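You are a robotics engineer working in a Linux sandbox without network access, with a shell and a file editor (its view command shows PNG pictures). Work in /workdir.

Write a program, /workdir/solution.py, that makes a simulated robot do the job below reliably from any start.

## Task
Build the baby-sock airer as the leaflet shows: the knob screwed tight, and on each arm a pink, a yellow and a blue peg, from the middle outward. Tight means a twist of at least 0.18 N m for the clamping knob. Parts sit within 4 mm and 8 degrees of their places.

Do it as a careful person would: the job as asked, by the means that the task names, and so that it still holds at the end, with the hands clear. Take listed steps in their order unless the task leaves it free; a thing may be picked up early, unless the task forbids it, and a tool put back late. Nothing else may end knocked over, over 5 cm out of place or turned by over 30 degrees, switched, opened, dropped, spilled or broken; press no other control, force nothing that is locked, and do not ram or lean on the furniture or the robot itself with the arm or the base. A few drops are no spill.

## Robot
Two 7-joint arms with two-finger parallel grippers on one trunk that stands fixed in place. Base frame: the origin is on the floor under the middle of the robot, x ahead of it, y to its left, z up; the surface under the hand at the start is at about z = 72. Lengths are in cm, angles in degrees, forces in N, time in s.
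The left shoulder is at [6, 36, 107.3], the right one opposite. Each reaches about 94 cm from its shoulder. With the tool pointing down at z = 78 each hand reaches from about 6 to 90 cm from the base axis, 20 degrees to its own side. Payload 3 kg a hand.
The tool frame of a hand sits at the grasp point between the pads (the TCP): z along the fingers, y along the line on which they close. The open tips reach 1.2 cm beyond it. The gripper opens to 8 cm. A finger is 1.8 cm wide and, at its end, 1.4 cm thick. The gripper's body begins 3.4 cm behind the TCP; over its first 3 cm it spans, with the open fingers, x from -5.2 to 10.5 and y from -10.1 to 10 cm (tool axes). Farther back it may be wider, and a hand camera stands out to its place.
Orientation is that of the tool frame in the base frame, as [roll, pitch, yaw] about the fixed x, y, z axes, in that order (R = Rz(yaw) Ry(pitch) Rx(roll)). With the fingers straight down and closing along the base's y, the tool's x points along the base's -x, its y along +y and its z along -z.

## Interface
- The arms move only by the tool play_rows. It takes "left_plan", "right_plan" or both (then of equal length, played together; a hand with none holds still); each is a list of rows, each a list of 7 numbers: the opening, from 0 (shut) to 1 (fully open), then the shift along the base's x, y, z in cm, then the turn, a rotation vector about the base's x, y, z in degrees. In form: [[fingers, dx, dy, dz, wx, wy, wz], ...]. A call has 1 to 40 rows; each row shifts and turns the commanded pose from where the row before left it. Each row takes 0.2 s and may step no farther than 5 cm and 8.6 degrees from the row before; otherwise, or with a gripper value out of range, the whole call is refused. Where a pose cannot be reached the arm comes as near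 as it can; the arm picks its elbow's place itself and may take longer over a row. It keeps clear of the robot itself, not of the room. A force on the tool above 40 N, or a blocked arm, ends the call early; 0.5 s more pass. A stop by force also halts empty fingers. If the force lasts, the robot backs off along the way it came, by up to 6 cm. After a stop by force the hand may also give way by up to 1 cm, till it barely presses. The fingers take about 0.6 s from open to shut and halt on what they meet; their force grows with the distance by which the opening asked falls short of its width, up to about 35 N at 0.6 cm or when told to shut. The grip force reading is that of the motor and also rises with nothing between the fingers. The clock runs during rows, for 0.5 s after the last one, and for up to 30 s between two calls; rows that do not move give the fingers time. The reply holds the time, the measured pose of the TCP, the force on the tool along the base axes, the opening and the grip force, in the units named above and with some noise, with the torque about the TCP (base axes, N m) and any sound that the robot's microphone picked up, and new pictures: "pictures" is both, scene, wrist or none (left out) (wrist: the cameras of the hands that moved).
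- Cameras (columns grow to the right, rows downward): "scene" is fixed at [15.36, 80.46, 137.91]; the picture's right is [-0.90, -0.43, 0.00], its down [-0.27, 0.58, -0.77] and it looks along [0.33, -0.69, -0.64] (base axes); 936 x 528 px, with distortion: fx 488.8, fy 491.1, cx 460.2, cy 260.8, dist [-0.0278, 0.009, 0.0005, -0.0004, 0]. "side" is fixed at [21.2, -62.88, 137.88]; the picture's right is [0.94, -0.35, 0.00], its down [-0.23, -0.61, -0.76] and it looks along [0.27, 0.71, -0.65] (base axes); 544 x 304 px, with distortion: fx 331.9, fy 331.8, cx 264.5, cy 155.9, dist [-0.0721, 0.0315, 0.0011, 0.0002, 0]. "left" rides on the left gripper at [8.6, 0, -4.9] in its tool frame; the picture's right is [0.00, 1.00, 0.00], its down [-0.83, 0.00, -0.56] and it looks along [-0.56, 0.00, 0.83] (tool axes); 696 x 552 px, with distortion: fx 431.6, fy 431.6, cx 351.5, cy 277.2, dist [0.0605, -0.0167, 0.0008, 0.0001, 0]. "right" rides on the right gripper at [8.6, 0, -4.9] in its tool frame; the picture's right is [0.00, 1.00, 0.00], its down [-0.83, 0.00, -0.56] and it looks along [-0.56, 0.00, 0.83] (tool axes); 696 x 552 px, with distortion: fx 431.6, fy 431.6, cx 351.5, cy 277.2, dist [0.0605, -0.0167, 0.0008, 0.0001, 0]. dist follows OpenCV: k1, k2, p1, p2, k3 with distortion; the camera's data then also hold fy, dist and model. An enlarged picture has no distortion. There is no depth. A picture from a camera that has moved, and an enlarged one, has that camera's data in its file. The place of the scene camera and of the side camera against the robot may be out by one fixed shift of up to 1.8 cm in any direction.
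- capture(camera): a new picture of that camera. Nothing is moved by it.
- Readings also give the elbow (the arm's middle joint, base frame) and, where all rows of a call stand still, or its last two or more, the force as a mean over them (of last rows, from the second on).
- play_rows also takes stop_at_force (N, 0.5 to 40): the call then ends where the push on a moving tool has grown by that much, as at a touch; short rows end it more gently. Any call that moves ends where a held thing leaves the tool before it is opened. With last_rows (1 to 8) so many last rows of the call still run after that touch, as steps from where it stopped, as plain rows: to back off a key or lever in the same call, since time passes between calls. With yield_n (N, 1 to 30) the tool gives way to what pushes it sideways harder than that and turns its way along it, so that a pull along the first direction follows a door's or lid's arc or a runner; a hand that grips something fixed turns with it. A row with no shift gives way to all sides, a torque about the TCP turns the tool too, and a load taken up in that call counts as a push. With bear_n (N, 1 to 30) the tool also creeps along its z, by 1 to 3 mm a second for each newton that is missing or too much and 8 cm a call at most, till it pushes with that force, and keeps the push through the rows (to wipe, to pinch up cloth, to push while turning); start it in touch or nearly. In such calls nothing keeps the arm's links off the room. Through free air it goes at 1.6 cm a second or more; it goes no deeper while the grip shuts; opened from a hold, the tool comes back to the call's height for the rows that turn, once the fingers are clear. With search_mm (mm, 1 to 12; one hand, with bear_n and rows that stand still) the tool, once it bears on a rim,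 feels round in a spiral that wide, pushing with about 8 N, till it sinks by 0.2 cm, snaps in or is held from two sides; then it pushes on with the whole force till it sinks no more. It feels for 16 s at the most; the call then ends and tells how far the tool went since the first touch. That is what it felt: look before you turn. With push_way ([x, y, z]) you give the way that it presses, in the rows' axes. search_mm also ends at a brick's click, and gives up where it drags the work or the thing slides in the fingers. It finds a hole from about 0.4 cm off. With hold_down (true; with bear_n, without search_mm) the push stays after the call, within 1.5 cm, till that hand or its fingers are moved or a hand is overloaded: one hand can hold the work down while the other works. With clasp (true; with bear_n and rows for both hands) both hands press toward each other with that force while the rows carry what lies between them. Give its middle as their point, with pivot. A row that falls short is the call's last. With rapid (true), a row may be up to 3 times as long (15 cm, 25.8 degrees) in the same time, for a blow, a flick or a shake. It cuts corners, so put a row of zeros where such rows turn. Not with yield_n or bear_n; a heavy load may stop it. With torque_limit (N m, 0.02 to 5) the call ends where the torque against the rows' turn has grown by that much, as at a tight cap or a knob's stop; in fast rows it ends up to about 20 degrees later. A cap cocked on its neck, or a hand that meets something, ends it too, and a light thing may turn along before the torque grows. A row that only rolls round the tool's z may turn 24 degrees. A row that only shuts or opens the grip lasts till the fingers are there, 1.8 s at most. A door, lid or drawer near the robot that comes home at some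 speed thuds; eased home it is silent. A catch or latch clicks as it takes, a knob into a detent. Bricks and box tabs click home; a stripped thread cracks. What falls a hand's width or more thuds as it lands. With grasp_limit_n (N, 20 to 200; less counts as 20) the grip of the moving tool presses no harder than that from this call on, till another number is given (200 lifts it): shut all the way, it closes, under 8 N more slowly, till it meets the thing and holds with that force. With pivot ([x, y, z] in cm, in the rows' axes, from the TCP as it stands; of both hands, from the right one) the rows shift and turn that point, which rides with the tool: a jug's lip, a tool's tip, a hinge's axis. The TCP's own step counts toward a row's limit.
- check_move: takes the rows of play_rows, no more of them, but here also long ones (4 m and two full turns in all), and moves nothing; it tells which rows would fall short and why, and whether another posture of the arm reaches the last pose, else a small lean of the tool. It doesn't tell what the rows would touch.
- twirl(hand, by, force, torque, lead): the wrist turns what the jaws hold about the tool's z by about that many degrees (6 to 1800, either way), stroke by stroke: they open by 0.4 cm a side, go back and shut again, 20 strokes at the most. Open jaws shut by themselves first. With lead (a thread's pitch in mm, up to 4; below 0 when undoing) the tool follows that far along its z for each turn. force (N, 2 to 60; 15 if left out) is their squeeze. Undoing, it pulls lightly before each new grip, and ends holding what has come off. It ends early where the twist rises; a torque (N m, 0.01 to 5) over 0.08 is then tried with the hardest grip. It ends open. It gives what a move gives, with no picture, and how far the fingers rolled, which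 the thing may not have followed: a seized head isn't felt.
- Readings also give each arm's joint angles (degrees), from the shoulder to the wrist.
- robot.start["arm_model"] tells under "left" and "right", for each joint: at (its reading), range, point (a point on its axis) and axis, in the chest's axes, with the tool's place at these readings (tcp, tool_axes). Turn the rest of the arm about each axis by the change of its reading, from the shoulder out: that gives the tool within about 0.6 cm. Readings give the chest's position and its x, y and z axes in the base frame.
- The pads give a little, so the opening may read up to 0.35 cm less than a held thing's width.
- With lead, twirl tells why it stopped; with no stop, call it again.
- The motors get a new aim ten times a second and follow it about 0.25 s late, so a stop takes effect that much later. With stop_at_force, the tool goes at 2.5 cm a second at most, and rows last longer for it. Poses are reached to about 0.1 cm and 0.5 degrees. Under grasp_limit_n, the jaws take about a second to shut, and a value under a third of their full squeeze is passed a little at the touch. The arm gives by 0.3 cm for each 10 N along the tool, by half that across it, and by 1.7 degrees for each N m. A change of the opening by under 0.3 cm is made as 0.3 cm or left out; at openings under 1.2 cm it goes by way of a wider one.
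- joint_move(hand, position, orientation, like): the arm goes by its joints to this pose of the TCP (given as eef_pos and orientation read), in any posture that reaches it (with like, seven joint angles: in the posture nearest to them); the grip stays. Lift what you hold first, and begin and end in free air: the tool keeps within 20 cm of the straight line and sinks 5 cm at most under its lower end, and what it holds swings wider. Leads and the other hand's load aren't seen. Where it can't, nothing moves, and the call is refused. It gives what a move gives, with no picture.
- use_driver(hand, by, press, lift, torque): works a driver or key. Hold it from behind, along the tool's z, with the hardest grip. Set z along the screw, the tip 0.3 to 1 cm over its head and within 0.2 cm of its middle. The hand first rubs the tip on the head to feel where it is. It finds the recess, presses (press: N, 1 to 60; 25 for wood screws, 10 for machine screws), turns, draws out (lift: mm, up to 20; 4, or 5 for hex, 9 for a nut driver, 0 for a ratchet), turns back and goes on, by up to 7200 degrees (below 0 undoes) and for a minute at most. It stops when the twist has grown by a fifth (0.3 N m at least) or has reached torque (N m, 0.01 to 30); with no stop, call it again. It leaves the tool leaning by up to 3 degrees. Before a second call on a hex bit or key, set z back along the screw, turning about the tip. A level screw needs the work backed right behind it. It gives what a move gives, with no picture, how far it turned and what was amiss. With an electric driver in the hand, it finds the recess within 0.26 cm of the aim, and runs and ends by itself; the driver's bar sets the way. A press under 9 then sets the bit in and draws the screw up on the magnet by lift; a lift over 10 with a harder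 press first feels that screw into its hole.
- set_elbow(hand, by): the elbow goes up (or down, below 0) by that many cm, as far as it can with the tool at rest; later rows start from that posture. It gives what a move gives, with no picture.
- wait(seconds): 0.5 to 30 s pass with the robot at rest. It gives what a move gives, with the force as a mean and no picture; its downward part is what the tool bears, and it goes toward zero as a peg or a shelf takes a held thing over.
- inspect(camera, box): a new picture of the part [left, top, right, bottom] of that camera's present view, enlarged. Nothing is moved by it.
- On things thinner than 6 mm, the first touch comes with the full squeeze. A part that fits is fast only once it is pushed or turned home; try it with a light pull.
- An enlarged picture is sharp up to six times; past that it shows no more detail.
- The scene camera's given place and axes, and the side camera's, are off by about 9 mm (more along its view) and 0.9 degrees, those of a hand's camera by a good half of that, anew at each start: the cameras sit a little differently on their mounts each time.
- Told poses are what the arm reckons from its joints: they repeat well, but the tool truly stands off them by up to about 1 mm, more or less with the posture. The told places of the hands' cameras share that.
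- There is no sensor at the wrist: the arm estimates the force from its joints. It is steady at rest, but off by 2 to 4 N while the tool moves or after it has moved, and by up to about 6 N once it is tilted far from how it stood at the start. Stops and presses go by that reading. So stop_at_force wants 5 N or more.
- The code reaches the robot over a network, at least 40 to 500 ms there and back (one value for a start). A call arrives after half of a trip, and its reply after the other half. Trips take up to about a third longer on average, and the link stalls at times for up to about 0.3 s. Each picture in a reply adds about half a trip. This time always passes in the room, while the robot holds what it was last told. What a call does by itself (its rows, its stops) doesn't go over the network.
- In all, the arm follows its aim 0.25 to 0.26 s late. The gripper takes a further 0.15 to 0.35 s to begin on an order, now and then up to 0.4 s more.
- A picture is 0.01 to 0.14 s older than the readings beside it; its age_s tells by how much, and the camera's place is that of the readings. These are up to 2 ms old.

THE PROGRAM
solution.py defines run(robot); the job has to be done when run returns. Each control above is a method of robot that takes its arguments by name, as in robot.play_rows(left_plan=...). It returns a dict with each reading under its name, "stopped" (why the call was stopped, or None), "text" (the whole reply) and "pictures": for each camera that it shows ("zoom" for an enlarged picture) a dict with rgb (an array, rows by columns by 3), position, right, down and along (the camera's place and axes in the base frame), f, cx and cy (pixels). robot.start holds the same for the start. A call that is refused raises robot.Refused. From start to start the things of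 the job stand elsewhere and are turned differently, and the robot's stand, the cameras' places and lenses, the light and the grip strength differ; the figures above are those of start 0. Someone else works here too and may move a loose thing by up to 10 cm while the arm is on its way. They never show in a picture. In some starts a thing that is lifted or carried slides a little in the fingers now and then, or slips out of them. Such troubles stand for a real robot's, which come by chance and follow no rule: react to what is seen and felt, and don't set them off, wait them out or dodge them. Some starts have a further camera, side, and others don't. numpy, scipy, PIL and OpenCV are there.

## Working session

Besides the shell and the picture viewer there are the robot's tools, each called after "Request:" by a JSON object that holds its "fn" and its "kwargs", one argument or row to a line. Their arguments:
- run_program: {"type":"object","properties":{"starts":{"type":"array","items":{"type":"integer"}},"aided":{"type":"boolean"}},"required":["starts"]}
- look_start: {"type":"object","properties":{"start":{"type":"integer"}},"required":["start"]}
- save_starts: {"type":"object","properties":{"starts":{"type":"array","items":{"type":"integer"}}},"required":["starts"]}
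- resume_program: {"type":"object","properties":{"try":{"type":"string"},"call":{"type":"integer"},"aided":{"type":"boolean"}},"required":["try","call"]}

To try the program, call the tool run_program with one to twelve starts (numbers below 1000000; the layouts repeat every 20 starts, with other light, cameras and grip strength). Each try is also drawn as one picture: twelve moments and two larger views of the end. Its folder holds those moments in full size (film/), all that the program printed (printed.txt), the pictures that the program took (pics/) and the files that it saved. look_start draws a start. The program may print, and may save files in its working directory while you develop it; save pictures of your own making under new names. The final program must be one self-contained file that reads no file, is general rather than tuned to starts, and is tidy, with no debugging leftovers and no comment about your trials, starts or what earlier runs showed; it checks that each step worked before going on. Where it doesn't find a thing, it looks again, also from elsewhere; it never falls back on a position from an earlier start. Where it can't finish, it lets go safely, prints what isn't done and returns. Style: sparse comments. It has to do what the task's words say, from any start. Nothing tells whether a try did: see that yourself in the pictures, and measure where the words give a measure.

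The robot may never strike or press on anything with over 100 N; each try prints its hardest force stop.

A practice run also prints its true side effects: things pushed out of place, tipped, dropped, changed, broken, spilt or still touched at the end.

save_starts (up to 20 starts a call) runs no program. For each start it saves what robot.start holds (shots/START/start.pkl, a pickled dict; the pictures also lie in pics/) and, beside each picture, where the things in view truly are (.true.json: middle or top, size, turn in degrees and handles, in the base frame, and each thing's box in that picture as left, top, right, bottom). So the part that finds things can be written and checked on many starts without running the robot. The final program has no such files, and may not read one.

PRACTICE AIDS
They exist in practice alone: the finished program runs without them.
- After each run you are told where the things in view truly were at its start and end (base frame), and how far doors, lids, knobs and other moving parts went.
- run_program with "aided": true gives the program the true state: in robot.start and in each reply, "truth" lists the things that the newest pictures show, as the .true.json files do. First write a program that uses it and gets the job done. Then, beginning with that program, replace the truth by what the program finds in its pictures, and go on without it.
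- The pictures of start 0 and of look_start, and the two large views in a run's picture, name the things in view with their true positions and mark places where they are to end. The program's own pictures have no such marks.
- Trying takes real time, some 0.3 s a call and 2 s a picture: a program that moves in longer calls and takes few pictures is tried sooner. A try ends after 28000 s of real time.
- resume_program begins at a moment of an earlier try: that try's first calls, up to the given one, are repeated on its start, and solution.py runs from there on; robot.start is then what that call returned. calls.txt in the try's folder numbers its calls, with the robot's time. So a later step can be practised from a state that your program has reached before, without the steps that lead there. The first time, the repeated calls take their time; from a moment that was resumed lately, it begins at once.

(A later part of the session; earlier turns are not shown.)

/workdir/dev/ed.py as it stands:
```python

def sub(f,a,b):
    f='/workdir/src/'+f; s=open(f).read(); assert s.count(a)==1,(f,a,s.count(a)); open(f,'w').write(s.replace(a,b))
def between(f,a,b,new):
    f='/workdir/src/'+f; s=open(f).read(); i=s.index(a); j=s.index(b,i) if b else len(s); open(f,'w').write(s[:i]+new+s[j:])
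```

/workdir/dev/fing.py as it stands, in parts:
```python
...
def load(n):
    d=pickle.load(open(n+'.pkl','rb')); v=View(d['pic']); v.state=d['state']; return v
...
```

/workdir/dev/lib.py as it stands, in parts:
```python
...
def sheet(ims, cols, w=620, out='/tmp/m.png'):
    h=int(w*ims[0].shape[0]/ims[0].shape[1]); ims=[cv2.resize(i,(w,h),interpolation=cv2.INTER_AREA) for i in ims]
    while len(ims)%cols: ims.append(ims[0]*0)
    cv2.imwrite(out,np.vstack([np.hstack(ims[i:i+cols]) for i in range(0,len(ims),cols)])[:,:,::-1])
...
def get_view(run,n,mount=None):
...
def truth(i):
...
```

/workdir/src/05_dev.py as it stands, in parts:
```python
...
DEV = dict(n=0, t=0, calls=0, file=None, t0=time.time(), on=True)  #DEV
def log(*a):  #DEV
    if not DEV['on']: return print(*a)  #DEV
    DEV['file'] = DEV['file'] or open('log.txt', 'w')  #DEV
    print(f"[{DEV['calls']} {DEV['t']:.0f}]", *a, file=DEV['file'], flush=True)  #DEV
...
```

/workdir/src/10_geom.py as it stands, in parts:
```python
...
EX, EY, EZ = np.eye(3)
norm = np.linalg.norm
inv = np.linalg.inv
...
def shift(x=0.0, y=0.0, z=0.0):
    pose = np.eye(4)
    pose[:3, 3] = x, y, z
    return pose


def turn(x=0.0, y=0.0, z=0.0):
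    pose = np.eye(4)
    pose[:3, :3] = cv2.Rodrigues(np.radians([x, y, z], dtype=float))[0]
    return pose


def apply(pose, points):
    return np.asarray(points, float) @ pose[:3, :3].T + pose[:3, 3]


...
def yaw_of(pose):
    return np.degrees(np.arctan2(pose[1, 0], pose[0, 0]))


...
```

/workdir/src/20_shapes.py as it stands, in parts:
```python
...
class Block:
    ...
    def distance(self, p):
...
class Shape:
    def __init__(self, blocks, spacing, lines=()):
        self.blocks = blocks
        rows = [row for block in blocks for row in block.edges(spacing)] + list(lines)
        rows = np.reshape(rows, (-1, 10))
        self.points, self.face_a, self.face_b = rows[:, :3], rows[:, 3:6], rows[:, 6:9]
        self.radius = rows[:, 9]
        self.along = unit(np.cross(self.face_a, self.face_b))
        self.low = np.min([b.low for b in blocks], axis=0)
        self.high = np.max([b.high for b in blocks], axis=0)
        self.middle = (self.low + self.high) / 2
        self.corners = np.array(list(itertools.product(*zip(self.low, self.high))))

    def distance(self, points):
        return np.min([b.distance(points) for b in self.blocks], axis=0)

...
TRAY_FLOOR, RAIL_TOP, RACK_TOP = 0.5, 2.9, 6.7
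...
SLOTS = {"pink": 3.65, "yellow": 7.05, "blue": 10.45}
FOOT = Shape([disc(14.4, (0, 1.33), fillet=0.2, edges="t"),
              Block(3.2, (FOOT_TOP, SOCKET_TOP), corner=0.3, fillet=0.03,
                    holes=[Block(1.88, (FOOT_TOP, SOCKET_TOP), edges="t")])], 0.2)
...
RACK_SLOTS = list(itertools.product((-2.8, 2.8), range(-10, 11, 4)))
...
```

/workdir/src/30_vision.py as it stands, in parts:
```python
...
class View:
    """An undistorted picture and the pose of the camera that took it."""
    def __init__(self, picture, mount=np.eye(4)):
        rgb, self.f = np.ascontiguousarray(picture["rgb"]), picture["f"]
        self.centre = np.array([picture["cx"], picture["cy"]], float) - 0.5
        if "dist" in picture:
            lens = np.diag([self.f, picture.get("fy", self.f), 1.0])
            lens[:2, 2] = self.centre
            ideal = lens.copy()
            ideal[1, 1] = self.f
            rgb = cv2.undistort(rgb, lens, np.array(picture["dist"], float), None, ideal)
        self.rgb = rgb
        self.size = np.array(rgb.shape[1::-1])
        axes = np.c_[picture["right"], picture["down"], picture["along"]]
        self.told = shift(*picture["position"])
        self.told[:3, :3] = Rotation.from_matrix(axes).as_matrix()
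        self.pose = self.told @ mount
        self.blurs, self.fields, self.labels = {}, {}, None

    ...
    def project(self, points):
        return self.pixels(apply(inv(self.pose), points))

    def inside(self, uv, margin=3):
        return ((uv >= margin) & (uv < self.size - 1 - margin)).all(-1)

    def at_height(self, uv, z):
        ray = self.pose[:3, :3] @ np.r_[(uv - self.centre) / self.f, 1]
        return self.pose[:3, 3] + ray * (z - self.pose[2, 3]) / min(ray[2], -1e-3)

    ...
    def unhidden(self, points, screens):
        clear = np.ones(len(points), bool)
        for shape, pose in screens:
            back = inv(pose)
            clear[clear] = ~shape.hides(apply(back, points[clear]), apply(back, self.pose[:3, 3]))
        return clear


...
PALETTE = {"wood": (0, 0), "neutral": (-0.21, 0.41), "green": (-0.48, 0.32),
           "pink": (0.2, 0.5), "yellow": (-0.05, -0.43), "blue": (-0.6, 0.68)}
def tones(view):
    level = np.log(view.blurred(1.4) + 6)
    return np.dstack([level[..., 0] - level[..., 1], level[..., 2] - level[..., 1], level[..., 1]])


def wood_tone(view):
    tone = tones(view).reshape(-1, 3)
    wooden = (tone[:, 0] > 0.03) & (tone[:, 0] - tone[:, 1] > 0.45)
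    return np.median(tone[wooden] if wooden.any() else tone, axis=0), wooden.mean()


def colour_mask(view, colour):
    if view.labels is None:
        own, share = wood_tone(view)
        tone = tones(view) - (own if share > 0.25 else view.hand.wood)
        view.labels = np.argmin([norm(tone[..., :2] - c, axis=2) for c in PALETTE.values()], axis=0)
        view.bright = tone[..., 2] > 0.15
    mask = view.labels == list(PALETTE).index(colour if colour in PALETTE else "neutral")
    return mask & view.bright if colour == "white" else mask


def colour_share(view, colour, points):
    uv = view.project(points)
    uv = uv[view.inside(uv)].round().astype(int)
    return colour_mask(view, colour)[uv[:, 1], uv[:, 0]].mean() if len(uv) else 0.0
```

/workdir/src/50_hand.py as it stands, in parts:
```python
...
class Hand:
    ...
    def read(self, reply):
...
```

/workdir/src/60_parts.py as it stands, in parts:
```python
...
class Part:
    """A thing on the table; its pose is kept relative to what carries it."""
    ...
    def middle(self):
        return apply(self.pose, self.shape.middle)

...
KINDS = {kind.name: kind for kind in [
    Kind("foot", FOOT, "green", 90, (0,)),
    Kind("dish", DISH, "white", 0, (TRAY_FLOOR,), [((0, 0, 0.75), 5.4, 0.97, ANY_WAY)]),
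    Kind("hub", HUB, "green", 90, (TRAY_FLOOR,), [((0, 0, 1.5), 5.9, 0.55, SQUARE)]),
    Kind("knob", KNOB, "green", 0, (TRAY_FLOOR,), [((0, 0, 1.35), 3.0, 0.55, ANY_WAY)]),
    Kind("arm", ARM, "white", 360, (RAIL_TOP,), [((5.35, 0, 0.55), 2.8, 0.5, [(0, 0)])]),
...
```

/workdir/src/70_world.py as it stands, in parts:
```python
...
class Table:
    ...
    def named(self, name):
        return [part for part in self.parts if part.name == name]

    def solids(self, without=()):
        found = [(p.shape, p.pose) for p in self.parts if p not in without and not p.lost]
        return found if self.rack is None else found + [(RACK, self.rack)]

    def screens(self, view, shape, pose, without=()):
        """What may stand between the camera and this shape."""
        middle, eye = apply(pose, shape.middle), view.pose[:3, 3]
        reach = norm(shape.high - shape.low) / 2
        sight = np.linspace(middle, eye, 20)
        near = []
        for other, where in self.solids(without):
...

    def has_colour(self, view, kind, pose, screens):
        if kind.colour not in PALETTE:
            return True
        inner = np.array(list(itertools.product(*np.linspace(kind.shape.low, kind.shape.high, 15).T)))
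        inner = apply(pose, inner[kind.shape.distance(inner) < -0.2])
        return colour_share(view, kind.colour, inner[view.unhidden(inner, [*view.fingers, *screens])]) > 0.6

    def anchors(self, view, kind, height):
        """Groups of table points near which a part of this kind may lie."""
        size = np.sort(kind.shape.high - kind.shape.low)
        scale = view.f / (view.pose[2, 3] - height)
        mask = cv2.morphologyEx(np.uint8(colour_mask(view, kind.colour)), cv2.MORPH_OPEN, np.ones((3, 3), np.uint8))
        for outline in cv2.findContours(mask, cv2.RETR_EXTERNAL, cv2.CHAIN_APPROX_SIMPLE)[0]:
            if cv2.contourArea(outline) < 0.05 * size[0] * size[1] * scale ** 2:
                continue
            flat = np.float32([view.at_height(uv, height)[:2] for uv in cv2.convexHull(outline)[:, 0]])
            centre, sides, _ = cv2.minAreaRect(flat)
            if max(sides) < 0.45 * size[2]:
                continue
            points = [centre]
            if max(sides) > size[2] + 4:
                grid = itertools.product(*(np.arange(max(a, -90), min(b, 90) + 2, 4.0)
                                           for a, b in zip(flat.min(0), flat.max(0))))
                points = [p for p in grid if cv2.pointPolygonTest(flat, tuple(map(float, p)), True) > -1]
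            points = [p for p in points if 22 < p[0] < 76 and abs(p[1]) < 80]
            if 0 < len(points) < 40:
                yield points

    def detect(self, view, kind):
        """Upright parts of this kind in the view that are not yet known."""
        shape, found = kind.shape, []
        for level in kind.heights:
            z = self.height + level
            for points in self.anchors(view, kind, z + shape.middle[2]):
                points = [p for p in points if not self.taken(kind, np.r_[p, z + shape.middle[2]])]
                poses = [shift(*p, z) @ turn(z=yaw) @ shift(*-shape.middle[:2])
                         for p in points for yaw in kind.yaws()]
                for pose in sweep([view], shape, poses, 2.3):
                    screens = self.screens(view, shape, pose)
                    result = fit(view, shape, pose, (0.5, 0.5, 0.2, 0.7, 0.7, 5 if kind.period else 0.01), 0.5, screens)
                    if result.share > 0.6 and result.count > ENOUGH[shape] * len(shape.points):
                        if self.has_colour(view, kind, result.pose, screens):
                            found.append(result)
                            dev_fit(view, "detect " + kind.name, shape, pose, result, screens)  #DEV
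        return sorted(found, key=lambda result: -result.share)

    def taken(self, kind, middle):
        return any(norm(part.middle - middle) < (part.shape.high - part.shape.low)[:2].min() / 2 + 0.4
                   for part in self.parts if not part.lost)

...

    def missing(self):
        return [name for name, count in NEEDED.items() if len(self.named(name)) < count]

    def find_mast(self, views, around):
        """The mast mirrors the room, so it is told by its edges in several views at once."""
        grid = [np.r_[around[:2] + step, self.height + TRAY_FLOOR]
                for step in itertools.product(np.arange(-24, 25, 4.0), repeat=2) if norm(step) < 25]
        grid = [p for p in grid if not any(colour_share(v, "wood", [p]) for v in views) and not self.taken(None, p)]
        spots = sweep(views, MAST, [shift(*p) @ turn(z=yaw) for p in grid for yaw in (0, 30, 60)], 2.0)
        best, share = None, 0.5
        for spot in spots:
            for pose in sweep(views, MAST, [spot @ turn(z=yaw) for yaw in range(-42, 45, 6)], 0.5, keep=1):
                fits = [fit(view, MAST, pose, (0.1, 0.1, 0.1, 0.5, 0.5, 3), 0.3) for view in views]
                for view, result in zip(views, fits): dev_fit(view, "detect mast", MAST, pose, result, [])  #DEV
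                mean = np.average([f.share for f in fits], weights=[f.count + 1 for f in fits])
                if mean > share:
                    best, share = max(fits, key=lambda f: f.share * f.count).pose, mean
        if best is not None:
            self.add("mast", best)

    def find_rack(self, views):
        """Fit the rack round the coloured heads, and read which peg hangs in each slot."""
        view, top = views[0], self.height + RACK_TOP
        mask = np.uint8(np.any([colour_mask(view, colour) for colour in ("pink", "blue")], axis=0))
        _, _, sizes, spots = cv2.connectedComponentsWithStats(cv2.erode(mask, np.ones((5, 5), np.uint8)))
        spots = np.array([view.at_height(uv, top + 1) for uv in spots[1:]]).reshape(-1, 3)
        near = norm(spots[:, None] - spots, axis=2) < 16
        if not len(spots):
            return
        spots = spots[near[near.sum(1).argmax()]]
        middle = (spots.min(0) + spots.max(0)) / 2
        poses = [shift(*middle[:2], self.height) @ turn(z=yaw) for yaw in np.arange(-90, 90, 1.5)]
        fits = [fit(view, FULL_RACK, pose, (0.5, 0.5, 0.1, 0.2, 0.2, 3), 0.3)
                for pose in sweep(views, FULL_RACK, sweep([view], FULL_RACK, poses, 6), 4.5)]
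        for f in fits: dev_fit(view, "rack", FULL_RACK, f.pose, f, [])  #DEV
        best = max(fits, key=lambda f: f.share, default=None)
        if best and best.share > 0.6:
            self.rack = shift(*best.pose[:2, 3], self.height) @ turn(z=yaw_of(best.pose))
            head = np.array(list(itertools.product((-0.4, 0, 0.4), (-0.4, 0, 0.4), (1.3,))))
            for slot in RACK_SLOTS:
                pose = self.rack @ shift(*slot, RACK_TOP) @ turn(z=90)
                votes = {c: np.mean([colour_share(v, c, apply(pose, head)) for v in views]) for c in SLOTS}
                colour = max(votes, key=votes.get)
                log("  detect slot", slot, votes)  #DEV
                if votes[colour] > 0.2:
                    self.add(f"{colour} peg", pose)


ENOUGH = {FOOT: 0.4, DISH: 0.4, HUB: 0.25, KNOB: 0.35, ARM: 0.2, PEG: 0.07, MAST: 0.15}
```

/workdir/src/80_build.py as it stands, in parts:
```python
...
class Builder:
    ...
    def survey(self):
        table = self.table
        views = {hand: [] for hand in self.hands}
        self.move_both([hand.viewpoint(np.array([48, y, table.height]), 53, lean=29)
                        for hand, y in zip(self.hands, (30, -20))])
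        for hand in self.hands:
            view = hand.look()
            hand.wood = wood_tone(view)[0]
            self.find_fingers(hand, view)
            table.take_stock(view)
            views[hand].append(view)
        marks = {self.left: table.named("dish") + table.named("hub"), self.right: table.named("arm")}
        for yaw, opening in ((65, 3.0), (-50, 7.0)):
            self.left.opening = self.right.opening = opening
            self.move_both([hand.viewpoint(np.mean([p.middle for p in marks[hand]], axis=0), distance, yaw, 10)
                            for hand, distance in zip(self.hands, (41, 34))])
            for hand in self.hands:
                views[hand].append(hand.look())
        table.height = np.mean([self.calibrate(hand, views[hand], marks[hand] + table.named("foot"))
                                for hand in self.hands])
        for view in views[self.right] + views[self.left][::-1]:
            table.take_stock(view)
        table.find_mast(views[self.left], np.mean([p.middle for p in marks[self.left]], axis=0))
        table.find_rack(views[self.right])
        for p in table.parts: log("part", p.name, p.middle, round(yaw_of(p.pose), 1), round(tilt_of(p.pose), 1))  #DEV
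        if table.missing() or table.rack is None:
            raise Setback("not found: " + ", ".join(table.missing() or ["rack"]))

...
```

View /tmp/m.png

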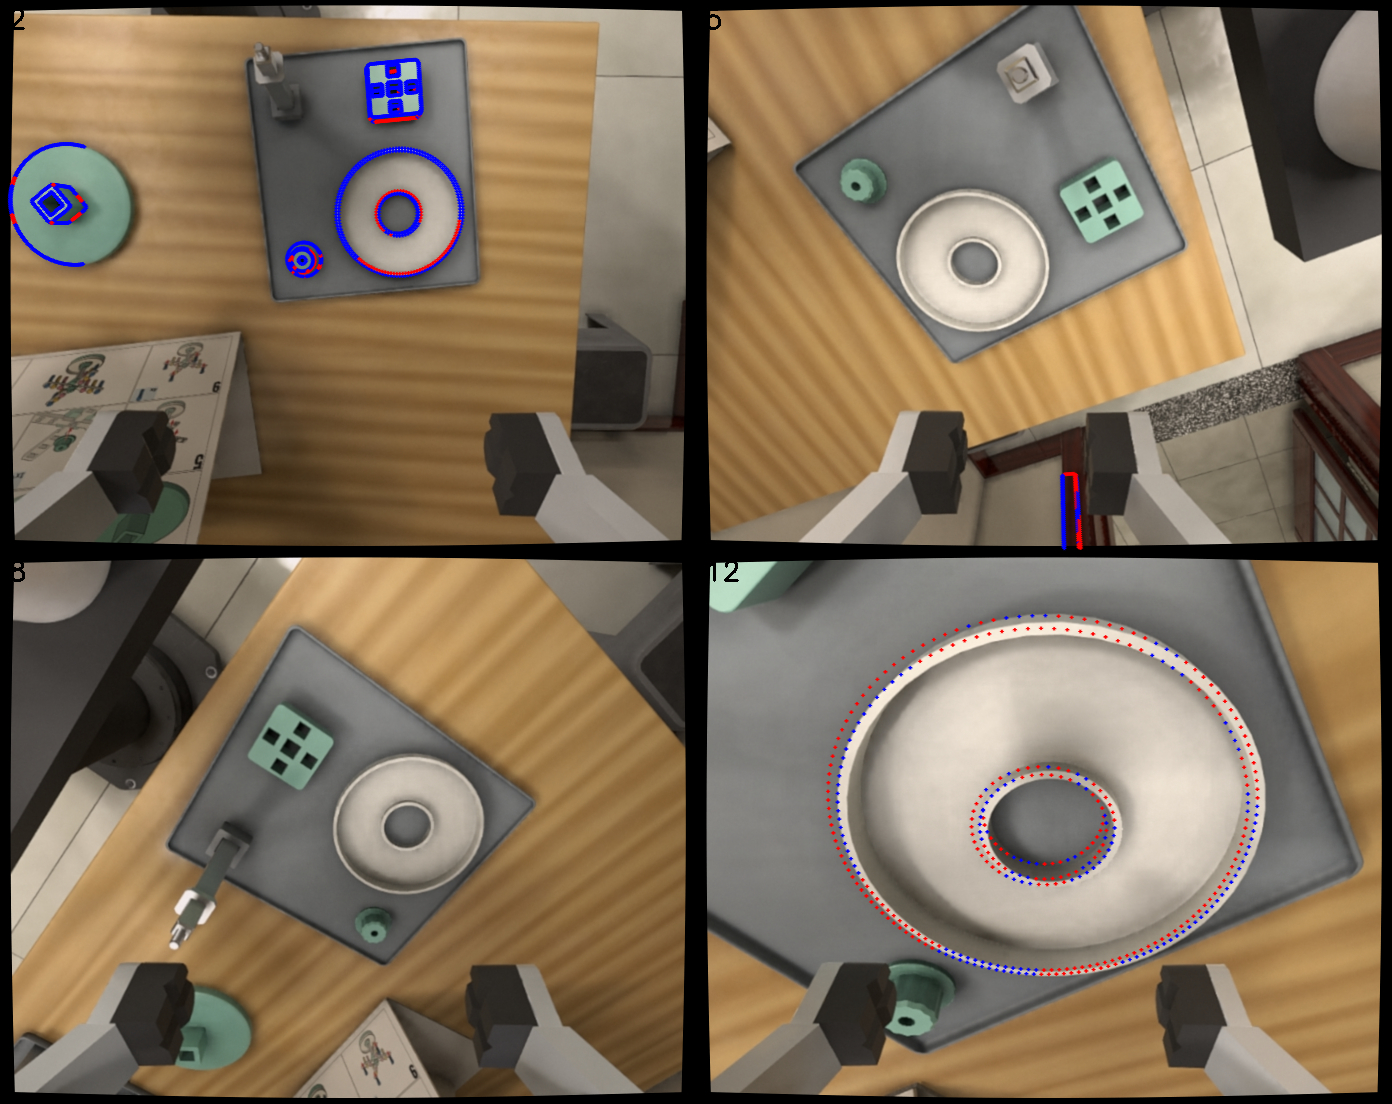

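```bash
cd /workdir && python3 - <<'E'
exec(open('/workdir/dev/lib.py').read())
ims=[get_view('006_start2',n).rgb for n in (3,6,9)]+[View(pickle.load(open(f'runs/005_start4/s{i}r.pkl','rb'))['pic']).rgb for i in range(3)]
sheet(ims,3,520)
E
```

```text
(no output)
```

View /tmp/m.png

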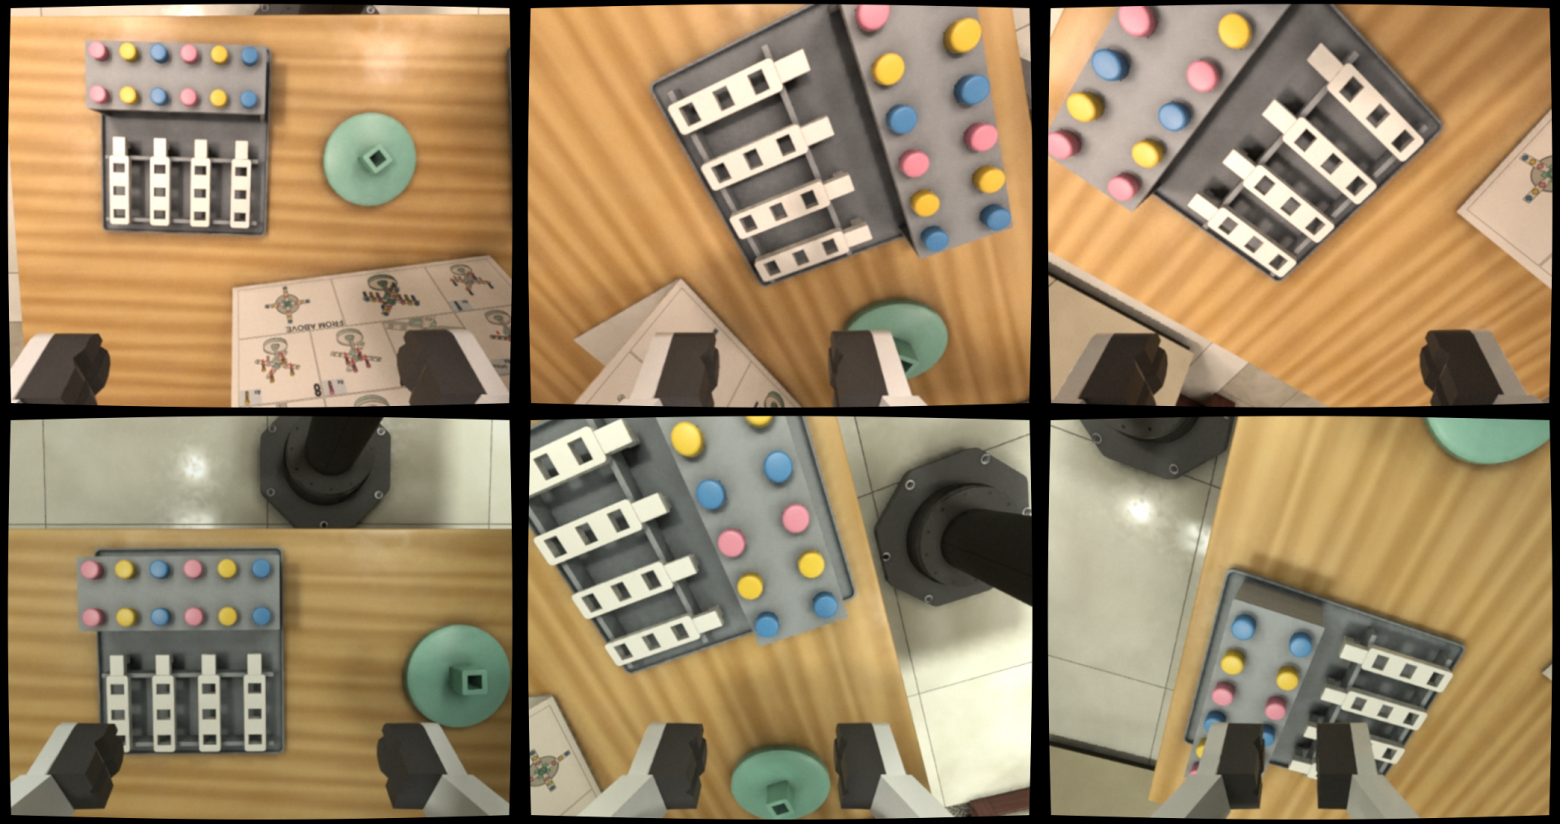

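```bash
cd /workdir && python3 - <<'E'
exec(open('dev/ed.py').read())
sub('30_vision.py','self.blurs, self.fields, self.labels = {}, {}, None','self.blurs, self.fields, self.tone, self.labels = {}, {}, None, None')
between('30_vision.py','def colour_mask',None,'''def colour_mask(view, colour):
    if view.labels is None:
        own, share = wood_tone(view)
        view.tone = tones(view) - (own if share > 0.25 else view.hand.wood)
        view.labels = np.argmin([norm(view.tone[..., :2] - c, axis=2) for c in PALETTE.values()], axis=0)
    mask = view.labels == list(PALETTE).index(colour if colour in PALETTE else "neutral")
    return mask & (view.tone[..., 2] > 0.15) if colour == "white" else mask


def colour_share(views, colour, points, screens=()):
    """The share of the points, as far as they show, that have this colour."""
    hits = []
    for view in views:
        uv = view.project(points)
        u, v = uv[view.inside(uv) & view.unhidden(points, [*view.fingers, *screens])].round().astype(int).T
        shown = colour_mask(view, colour)[v, u]
        hits += list(shown | (view.tone[v, u, 1] < -0.08) if colour == "yellow" else shown)
    return np.mean(hits) if hits else 0.0

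''')
sub('20_shapes.py','''        self.corners = np.array(list(itertools.product(*zip(self.low, self.high))))
''','''        self.corners = np.array(list(itertools.product(*zip(self.low, self.high))))
        grid = np.array(list(itertools.product(*np.linspace(self.low, self.high, 15).T)))
        self.inner = grid[self.distance(grid) < -0.11]
''')
between('70_world.py','    def has_colour','    def anchors','')
sub('70_world.py','if self.has_colour(view, kind, result.pose, screens):','if colour_share([view], kind.colour, apply(result.pose, shape.inner), screens) > 0.6:')
between('70_world.py','    def taken','    def missing','''    def taken(self, points):
        """Whether the points lie in a known part."""
        return any((shape.distance(apply(inv(pose), points)) < 0).mean() > 0.1 for shape, pose in self.solids())

    def add(self, name, pose):
        if name in self.missing() and not self.taken(apply(pose, KINDS[name].shape.inner)):
            self.parts.append(Part(KINDS[name], pose))

    def take_stock(self, views, least):
        for name in ("foot", "dish", "hub", "knob", "arm"):
            if name in self.missing():
                found = [result for view in views for result in self.detect(view, KINDS[name])]
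                for result in sorted(found, key=lambda result: -result.share):
                    if result.share > least:
                        self.add(name, result.pose)

''')
sub('70_world.py','''points = [p for p in points if not self.taken(kind, np.r_[p, z + shape.middle[2]])]''','''points = [p for p in points if not self.covered(p)]''')
sub('70_world.py','''return sorted(found, key=lambda result: -result.share)

''','''return found

    def covered(self, point):
        """Whether a known part stands on this point of the table."""
        return any(norm(part.middle[:2] - point[:2]) < (part.shape.high - part.shape.low)[:2].min() / 2
                   for part in self.parts if not part.lost)

''')
sub('70_world.py','if not any(colour_share(v, "wood", [p]) for v in views) and not self.taken(None, p)]','if not colour_share(views, "wood", p[None]) and not self.covered(p)]')
between('70_world.py','            self.rack = shift(*best','ENOUGH =','''            rack = shift(*best.pose[:2, 3], self.height) @ turn(z=yaw_of(best.pose))
            head = np.array(list(itertools.product((-0.4, 0, 0.4), (-0.4, 0, 0.4), (1.3,))))
            for slot in RACK_SLOTS:
                pose = rack @ shift(*slot, RACK_TOP) @ turn(z=90)
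                votes = {colour: colour_share(views, colour, apply(pose, head)) for colour in SLOTS}
                colour = max(votes, key=votes.get)
                log("  detect slot", slot, colour, votes[colour])  #DEV
                if votes[colour] > 0.2:
                    self.add(f"{colour} peg", pose)
            beside = sum(apply(inv(rack), arm.middle)[0] for arm in self.named("arm"))
            self.rack = rack @ turn(z=180 * (beside < 0))


''')
sub('80_build.py','''            table.take_stock(view)
            views[hand].append(view)
''','''            views[hand].append(view)
        table.take_stock(views[self.left] + views[self.right], 0.72)
''')
sub('80_build.py','''        for view in views[self.right] + views[self.left][::-1]:
            table.take_stock(view)
''','''        table.take_stock(views[self.left] + views[self.right], 0.62)
''')
E
python3 dev/replay.py 005_start4 006_start0 006_start2 006_start18 006_start39 | grep -E '==|not f' | cut -c1-170; dev/make.sh
```

```text
== 005_start4 29.3 s 71.97 []
== 006_start0 15.8 s 71.98 []
== 006_start2 11.3 s 72.05 ['DISH 0.64 0.0', 'MAST 0.58 0.1', 'HUB 0.57 -0.4']
== 006_start18 13.7 s 71.92 []
== 006_start39 13.3 s 71.99 []
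1309 solution.py
```

Request:
{"fn": "run_program", "kwargs": {
  "starts": [0,18,4,2],
  "aided": true
}}

```text
start 0: the program ran to its end; ended at 83 s after 40 calls; force stops 0; side effects: none; picture: runs/007_start0/film.png
truly, at the start (base frame, cm): weighted airer foot middle [46.9, 9.1, 74.3], turned -20.0 degrees; drip dish middle [46.3, 44.0, 73.4], turned -88.0 degrees; square mast middle [32.8, 31.6, 80.8], turned -88.0 degrees; square hub middle [33.9, 49.4, 73.6], turned 83.0 degrees; airer arm middle [50.3, -11.7, 74.4], turned -4.0 degrees; pink hanging peg middle [32.7, -17.5, 76.4], turned -94.0 degrees; yellow hanging peg middle [38.5, -13.9, 76.4], turned -94.0 degrees; blue hanging peg middle [33.2, -9.5, 76.4], turned -94.0 degrees; airer arm middle [49.9, -17.6, 74.4], turned -4.0 degrees; pink hanging peg middle [31.9, -29.5, 76.4], turned -94.0 degrees; yellow hanging peg middle [37.8, -25.9, 76.4], turned -94.0 degrees; blue hanging peg middle [32.4, -21.5, 76.4], turned -94.0 degrees; airer arm middle [49.5, -23.6, 74.4], turned -4.0 degrees; pink hanging peg middle [38.3, -17.9, 76.4], turned -94.0 degrees; yellow hanging peg middle [32.9, -13.5, 76.4], turned -94.0 degrees; blue hanging peg middle [38.8, -9.9, 76.4], turned -94.0 degrees
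truly, at the end (base frame, cm): weighted airer foot middle [46.9, 9.1, 74.3], turned -20.0 degrees; drip dish middle [47.0, 9.3, 74.5], turned -108.0 degrees; square mast middle [46.9, 9.1, 81.9], turned -110.0 degrees; square hub middle [39.4, 45.4, 73.6], turned 85.0 degrees; airer arm middle [50.3, -11.7, 74.4], turned -4.0 degrees; pink hanging peg middle [32.7, -17.5, 76.4], turned -94.0 degrees; yellow hanging peg middle [38.5, -13.9, 76.4], turned -94.0 degrees; blue hanging peg middle [33.2, -9.5, 76.4], turned -94.0 degrees; airer arm middle [49.9, -17.6, 74.4], turned -4.0 degrees; pink hanging peg middle [31.9, -29.5, 76.4], turned -94.0 degrees; yellow hanging peg middle [37.8, -25.9, 76.4], turned -94.0 degrees; blue hanging peg middle [32.4, -21.5, 76.4], turned -94.0 degrees; airer arm middle [49.5, -23.6, 74.4], turned -4.0 degrees; pink hanging peg middle [38.3, -17.9, 76.4], turned -94.0 degrees; yellow hanging peg middle [32.9, -13.5, 76.4], turned -94.0 degrees; blue hanging peg middle [38.8, -9.9, 76.4], turned -94.0 degrees
Not finished: the hub is not where it was
real time 162

start 18: the program ran to its end; ended at 56 s after 16 calls; force stops 0; side effects: airer dish is still touched; picture: runs/007_start18/film.png
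truly, at the start (base frame, cm): weighted airer foot middle [55.4, 25.8, 74.3], turned -34.0 degrees; drip dish middle [57.0, 55.1, 73.4], turned -92.0 degrees; square mast middle [42.8, 43.5, 80.8], turned -92.0 degrees; square hub middle [42.8, 59.3, 73.6], turned -3.0 degrees; airer arm middle [58.8, -0.1, 74.4], turned 4.0 degrees; pink hanging peg middle [42.1, -8.2, 76.4], turned -86.0 degrees; yellow hanging peg middle [47.5, -3.8, 76.4], turned -86.0 degrees; blue hanging peg middle [41.6, -0.2, 76.4], turned -86.0 degrees; airer arm middle [59.2, -6.1, 74.4], turned 4.0 degrees; pink hanging peg middle [42.9, -20.2, 76.4], turned -86.0 degrees; yellow hanging peg middle [48.2, -15.8, 76.4], turned -86.0 degrees; blue hanging peg middle [42.4, -12.2, 76.4], turned -86.0 degrees; airer arm middle [59.6, -12.1, 74.4], turned 4.0 degrees; pink hanging peg middle [47.7, -7.8, 76.4], turned -86.0 degrees; yellow hanging peg middle [41.9, -4.2, 76.4], turned -86.0 degrees; blue hanging peg middle [47.2, 0.2, 76.4], turned -86.0 degrees
truly, at the end (base frame, cm): weighted airer foot middle [55.4, 25.8, 74.3], turned -34.0 degrees; drip dish middle [55.5, 25.4, 86.4], turned -126.0 degrees; square mast middle [42.8, 43.5, 80.8], turned -92.0 degrees; square hub middle [42.8, 59.3, 73.6], turned -3.0 degrees; airer arm middle [58.8, -0.1, 74.4], turned 4.0 degrees; pink hanging peg middle [42.1, -8.2, 76.4], turned -86.0 degrees; yellow hanging peg middle [47.5, -3.8, 76.4], turned -86.0 degrees; blue hanging peg middle [41.6, -0.2, 76.4], turned -86.0 degrees; airer arm middle [59.2, -6.1, 74.4], turned 4.0 degrees; pink hanging peg middle [42.9, -20.2, 76.4], turned -86.0 degrees; yellow hanging peg middle [48.2, -15.8, 76.4], turned -86.0 degrees; blue hanging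 peg middle [42.4, -12.2, 76.4], turned -86.0 degrees; airer arm middle [59.6, -12.1, 74.4], turned 4.0 degrees; pink hanging peg middle [47.7, -7.8, 76.4], turned -86.0 degrees; yellow hanging peg middle [41.9, -4.2, 76.4], turned -86.0 degrees; blue hanging peg middle [47.2, 0.2, 76.4], turned -86.0 degrees
Not finished: the foot is not where it was
real time 109

start 4: the program ran to its end; ended at 111 s after 48 calls; force stops 0; side effects: none; picture: runs/007_start4/film.png
truly, at the start (base frame, cm): weighted airer foot middle [59.2, 5.7, 74.3], turned -177.0 degrees; drip dish middle [63.0, 35.0, 73.4], turned -90.0 degrees; square mast middle [49.1, 23.0, 80.8], turned -90.0 degrees; square hub middle [49.5, 30.5, 73.6], turned 53.0 degrees; airer arm middle [62.2, -22.6, 74.4], turned 1.0 degrees; pink hanging peg middle [45.1, -29.8, 76.4], turned -89.0 degrees; yellow hanging peg middle [50.6, -25.7, 76.4], turned -89.0 degrees; blue hanging peg middle [45.0, -21.8, 76.4], turned -89.0 degrees; airer arm middle [62.2, -28.6, 74.4], turned 1.0 degrees; pink hanging peg middle [45.2, -41.8, 76.4], turned -89.0 degrees; yellow hanging peg middle [50.7, -37.7, 76.4], turned -89.0 degrees; blue hanging peg middle [45.1, -33.8, 76.4], turned -89.0 degrees; airer arm middle [62.3, -34.6, 74.4], turned 1.0 degrees; pink hanging peg middle [50.7, -29.7, 76.4], turned -89.0 degrees; yellow hanging peg middle [45.0, -25.8, 76.4], turned -89.0 degrees; blue hanging peg middle [50.6, -21.7, 76.4], turned -89.0 degrees
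truly, at the end (base frame, cm): weighted airer foot middle [59.2, 5.7, 74.3], turned -177.0 degrees; drip dish middle [59.2, 5.7, 74.5], turned -132.0 degrees; square mast middle [59.2, 5.7, 81.9], turned -87.0 degrees; square hub middle [59.2, 5.7, 86.8], turned 3.0 degrees; airer arm middle [60.2, -22.6, 74.0], turned 1.0 degrees; pink hanging peg middle [45.1, -29.8, 76.4], turned -89.0 degrees; yellow hanging peg middle [50.6, -25.7, 76.4], turned -89.0 degrees; blue hanging peg middle [45.0, -21.8, 76.4], turned -89.0 degrees; airer arm middle [62.2, -28.6, 74.4], turned 1.0 degrees; pink hanging peg middle [45.2, -41.8, 76.4], turned -89.0 degrees; yellow hanging peg middle [50.7, -37.7, 76.4], turned -89.0 degrees; blue hanging peg middle [45.1, -33.8, 76.4], turned -89.0 degrees; airer arm middle [62.3, -34.6, 74.4], turned 1.0 degrees; pink hanging peg middle [50.7, -29.7, 76.4], turned -89.0 degrees; yellow hanging peg middle [45.0, -25.8, 76.4], turned -89.0 degrees; blue hanging peg middle [50.6, -21.7, 76.4], turned -89.0 degrees
Not finished: the arm is not where it was
real time 209

start 2: the program ran to its end; ended at 83 s after 38 calls; force stops 0; side effects: none; picture: runs/007_start2/film.png
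truly, at the start (base frame, cm): weighted airer foot middle [45.8, -2.9, 74.3], turned 129.0 degrees; drip dish middle [46.3, 36.5, 73.4], turned -84.0 degrees; square mast middle [33.7, 23.1, 80.8], turned -84.0 degrees; square hub middle [32.3, 35.5, 73.6], turned -84.0 degrees; airer arm middle [49.5, -22.9, 74.4], turned -2.0 degrees; pink hanging peg middle [32.1, -29.3, 76.4], turned -92.0 degrees; yellow hanging peg middle [37.8, -25.5, 76.4], turned -92.0 degrees; blue hanging peg middle [32.4, -21.3, 76.4], turned -92.0 degrees; airer arm middle [49.3, -28.9, 74.4], turned -2.0 degrees; pink hanging peg middle [31.6, -41.3, 76.4], turned -92.0 degrees; yellow hanging peg middle [37.4, -37.5, 76.4], turned -92.0 degrees; blue hanging peg middle [31.9, -33.3, 76.4], turned -92.0 degrees; airer arm middle [49.0, -34.9, 74.4], turned -2.0 degrees; pink hanging peg middle [37.7, -29.5, 76.4], turned -92.0 degrees; yellow hanging peg middle [32.2, -25.3, 76.4], turned -92.0 degrees; blue hanging peg middle [38.0, -21.5, 76.4], turned -92.0 degrees
truly, at the end (base frame, cm): weighted airer foot middle [45.8, -2.9, 74.3], turned 129.0 degrees; drip dish middle [45.6, -3.0, 74.5], turned -136.0 degrees; square mast middle [45.8, -2.9, 81.9], turned -52.0 degrees; square hub middle [32.3, 35.5, 73.6], turned -84.0 degrees; airer arm middle [49.5, -22.9, 74.4], turned -2.0 degrees; pink hanging peg middle [32.1, -29.3, 76.4], turned -92.0 degrees; yellow hanging peg middle [37.8, -25.5, 76.4], turned -92.0 degrees; blue hanging peg middle [32.4, -21.3, 76.4], turned -92.0 degrees; airer arm middle [49.3, -28.9, 74.4], turned -2.0 degrees; pink hanging peg middle [31.6, -41.3, 76.4], turned -92.0 degrees; yellow hanging peg middle [37.4, -37.5, 76.4], turned -92.0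 degrees; blue hanging peg middle [31.9, -33.3, 76.4], turned -92.0 degrees; airer arm middle [49.0, -34.9, 74.4], turned -2.0 degrees; pink hanging peg middle [37.7, -29.5, 76.4], turned -92.0 degrees; yellow hanging peg middle [32.2, -25.3, 76.4], turned -92.0 degrees; blue hanging peg middle [38.0, -21.5, 76.4], turned -92.0 degrees
Not finished: the right hand did not get there (out of reach)
real time 154
```

```bash
cd /workdir && sed -n '/===== mast/,$p' runs/007_start4/log.txt | cut -c1-190; tail -4 runs/007_start18/log.txt | cut -c1-190;  sed -n '/===== hub/,$p' runs/007_start2/log.txt | cut -c1-190
```

```text
[22 58] ===== mast
[22 58] choose mast left 0.13 lean 0 yaw 90 back 0
[23 61]     . play_ l 9 [49.07 22.95 93.69] F [0.  0.3 0. ] w 2.75 q [ 12  -4   5 146   1  38 -74]  
[24 61]   fit 24 mast share 0.76 of 320 moved [-0.01  0.13  0.05  0.04  0.25 -0.22] at [49.02 23.11 80.94]
[25 65]     . play_ l 15 [49.09 22.98 86.74] F [ 0.   0.  -0.2] w 2.75 q [ 12   6   5 147   0  27 -73]  
[25 65]   grasp miss [-0.06  0.15 -0.1   0.19  0.24 -0.11]
[26 66]     . play_ l 1 [49.09 22.98 86.71] F [-0.2  0.1 -0.4] w 1.36 q [ 12   6   5 147   0  27 -73]  
[27 69]     . play_ l 12 [59.33  5.45 91.58] F [-0.3  0.4 -0.7] w 1.36 q [ 20  22  10 113  -5  45 -54]  
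[28 69]   fit 28 mast share 0.76 of 258 moved [ 0.01  0.02 -0.02  0.02 -0.07 -0.04] at [59.26  5.63 85.83]
[28 69]   fit 28 foot share 0.95 of 114 moved [-0.01  0.04  0.03  0.11 -0.01 -0.16] at [59.2   5.8  74.33]
[29 71]     . play_ l 1 [59.25  5.68 91.31] F [-0.2  0.  -1.6] w 1.38 q [ 20  22  10 113  -5  44 -54]  
[29 71]   line up [ 0.05 -0.    3.54]
[30 72]     . play_ l 1 [59.21  5.59 91.21] F [-0.3  0.4 -1.4] w 1.38 q [ 20  23  10 113  -6  45 -53]  
[30 72]   line up [-0.02  0.04  3.45]
[31 75]     . play_ l 13 [59.28  5.6  87.84] F [-0.4 -0.2  0.3] w 1.38 q [ 22  26   8 113  -5  41 -53] stopped in row 13 (left hand): the force on the tool changed by as much as  
[31 75]   lower [0.05 0.04 0.08] [-0.4 -0.2  0.3]
[32 76]     . play_ l 1 [59.28  5.6  87.84] F [-0.4 -0.2  0.5] w 2.36 q [ 22  26   8 113  -5  41 -53]  
[33 78]     . play_ l 4 [59.24  5.64 94.89] F [-0.1 -1.6 -0.2] w 2.36 q [ 21  19   9 112  -4  49 -54]  
[34 78]   fit 34 mast share 0.85 of 272 moved [ 0.01  0.04  0.04 -0.21 -0.04 -0.17] at [59.22  5.84 82.03]
[34 78]   seated [ 0.02  0.01  0.04 -0.21 -0.03 -0.17] 0.85
[34 78] ===== hub
[34 78] choose hub left 0.29 lean 0 yaw 90 back 0
[35 82]     . play_ l 14 [49.38 30.52 78.43] F [-0.1 -0.7 -1.3] w 7.22 q [  9  19  -1 148   2  13 -32]  
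[36 82]   fit 36 hub share 1.00 of 288 moved [-0.02  0.06  0.11 -0.24  0.01 -0.07] at [49.4  30.55 73.62]
[37 85]     . play_ l 9 [49.32 30.56 74.59] F [-0.4  0.3  0.1] w 7.22 q [  8  26   0 146   2   8 -32]  
[37 85]   grasp miss [ 0.07 -0.01 -0.02  0.03  0.25 -0.45]
[38 87]     . play_ l 1 [49.32 30.55 74.62] F [ 0.   0.3 -0.1] w 5.83 q [  8  26   0 146   2   8 -32]  
[39 90]     . play_ l 16 [59.18  5.98 95.41] F [-0.9 -0.3 -1.3] w 5.83 q [ 20  18  10 113  -4  49 -55]  
[40 90]   fit 40 hub share 1.00 of 222 moved [ 0.01 -0.05  0.    0.46 -0.21  0.19] at [59.14  5.85 94.44]
[40 90]   fit 40 mast share 0.87 of 116 moved [-0.   -0.06  0.01 -0.07  0.02 -0.03] at [59.22  5.78 82.04]
[41 92]     . play_ l 2 [59.2   5.94 93.04] F [-0.8  0.1 -0.9] w 5.83 q [ 20  21  10 113  -4  46 -54]  
[41 92]   line up [-0.01  0.01  5.18]
[42 97]     . play_ l 19 [59.23  6.   87.81] F [ 0.8 -1.   1.1] w 5.83 q [ 22  26   8 114  -4  40 -55]  
[42 97]   lower [ 0.02  0.08 -0.05] [ 0.8 -1.   1.1]
[43 98]     . play_ l 1 [59.25  6.01 87.69] F [ 0.3 -1.2 -0.1] w 6.83 q [ 21  26   8 114  -4  40 -56]  
[44 99]     . play_ l 4 [59.25  5.98 94.76] F [-0.4 -0.5 -1.9] w 6.83 q [ 20  19   9 112  -2  48 -56]  
[45 99]   fit 45 hub share 1.00 of 283 moved [-0.01 -0.01 -0.06  0.15 -0.01 -0.15] at [59.2   5.79 86.8 ]
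[45 99]   seated [-0.01 -0.01 -0.06  0.14 -0.02 -0.15] 1.0
[45 99] ===== arm
[45 99] choose arm right 3.37 lean 0 yaw 0 back 0
[46 103]     . play_ l 14 [ 41.93  50.16 107.99] F [-0.8  1.  -0.2] w 6.83 q [-11 -30 -10 146  -5  62 -17]  
[47 111]     . play_ r 33 [ 61.78 -22.66  79.91] F [-1.6  2.7  0.7] w 4.06 q [  24   31  -10  121   10   30 -174]  
[48 111]   fit 48 arm share 0.38 of 316 moved [-1.02  0.06 -0.16 -0.08 -0.63  1.47] at [ 61.08 -22.58  74.3 ]
[48 111] Not finished: the arm is not where it was
[15 56]     . play_ l 15 [55.48 25.32 87.27] F [-1.7  0.   2.1] w 5.36 q [ 12  12   1 136   0  31 -82]  
[16 56]   fit 16 dish share 0.91 of 149 moved [ 0.   -0.02 -0.01  0.18  0.09  0.  ] at [55.44 25.4  86.4 ]
[16 56]   fit 16 foot share 0.44 of 22 moved [ 0.02  0.17 -0.    0.01  0.01  0.  ] at [55.44 25.64 74.25]
[16 56] Not finished: the foot is not where it was
[36 74] ===== hub
[36 74] choose hub right 2.25 lean 0 yaw -90 back 0
[37 78]     . play_ l 15 [ 41.85  50.04 108.07] F [-0.1 -0.1  0.2] w 2.38 q [ 15 -35 -32 146 -20  66  -5]  
[38 83]     . play_ r 30 [ 32.19  31.67 108.09] F [-0.2  0.5 -0.9] w 7.03 q [ 46  39  36  68 -22  80 -13]  {'right hand out of reach, approached as far as the arm can': 'row 19 (row 19: the 
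[38 83] Not finished: the right hand did not get there (out of reach)
```

```bash
cd /workdir && grep -o "right hand out of.*" runs/007_start2/log.txt | cut -c1-400; python3 - <<'E'
exec(open('/workdir/dev/lib.py').read())
s=pickle.load(open('shots/2/start.pkl','rb'))
a=View(s['pictures']['scene']).rgb; b=View(s['pictures']['side']).rgb
im=np.zeros((528,936+544,3),np.uint8); im[:a.shape[0],:a.shape[1]]=a; im[:b.shape[0],936:936+b.shape[1]]=b
print(a.shape,b.shape); cv2.imwrite('/tmp/m.png',im[:,:,::-1])
E
```

```text
right hand out of reach, approached as far as the arm can': 'row 19 (row 19: the arm would meet the other arm; short by 3.4 cm and 4.0 degrees)'}
(528, 936, 3) (304, 544, 3)
```

View /tmp/m.png

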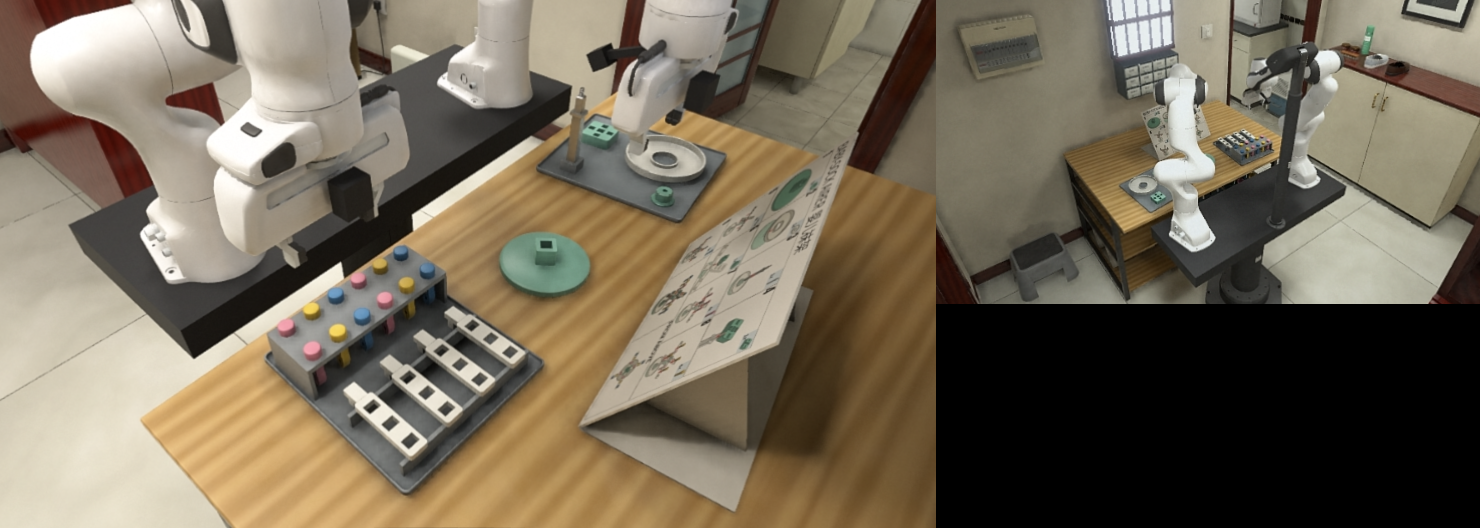

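```bash
cd /workdir && python3 - <<'E'
exec(open('/workdir/dev/lib.py').read())
s=pickle.load(open('shots/2/start.pkl','rb')); v=View(s['pictures']['scene'])
a=v.at_height(np.array([581,426]),72); b=v.at_height(np.array([737,511]),72); c=v.at_height(np.array([692,238]),72); f=v.at_height(np.array([545,262]),73.3)
print(a,b,c,f)
n=np.cross(b-a,EZ); e=v.pose[:3,3]; r=v.at_height(np.array([779,343]),72)-e; p=e+r*((a-e)@n)/(r@n); print(p, np.degrees(np.arctan2(norm((p-a)[:2]),p[2]-72)))
ims=[]
for i in range(20):
    s=pickle.load(open(f'shots/{i}/start.pkl','rb')); v=View(s['pictures']['scene']); F=[p for q,p in truth(i) if q is FOOT][0]
    X,Y=np.meshgrid(np.arange(40,-30,-.3),np.arange(55,-55,-.3),indexing='ij'); P=np.dstack([X+F[0,3],Y+F[1,3],0*X+72]).reshape(-1,3)
    im=cv2.remap(v.rgb,np.float32(v.project(P)).reshape(*X.shape,2),None,cv2.INTER_LINEAR); im[int(21/.3),::3]=(255,0,0); cv2.putText(im,str(i),(5,20),0,.7,(0,0,255),2); ims.append(im)
sheet(ims,4,366)
E
```

```text
[ 64.749 -22.903  72.   ] [ 84.131 -20.34   72.   ] [58.079 21.222 72.   ] [43.686 -2.019 73.3  ]
[ 79.877 -20.903  98.422] 30.007861166939904
```

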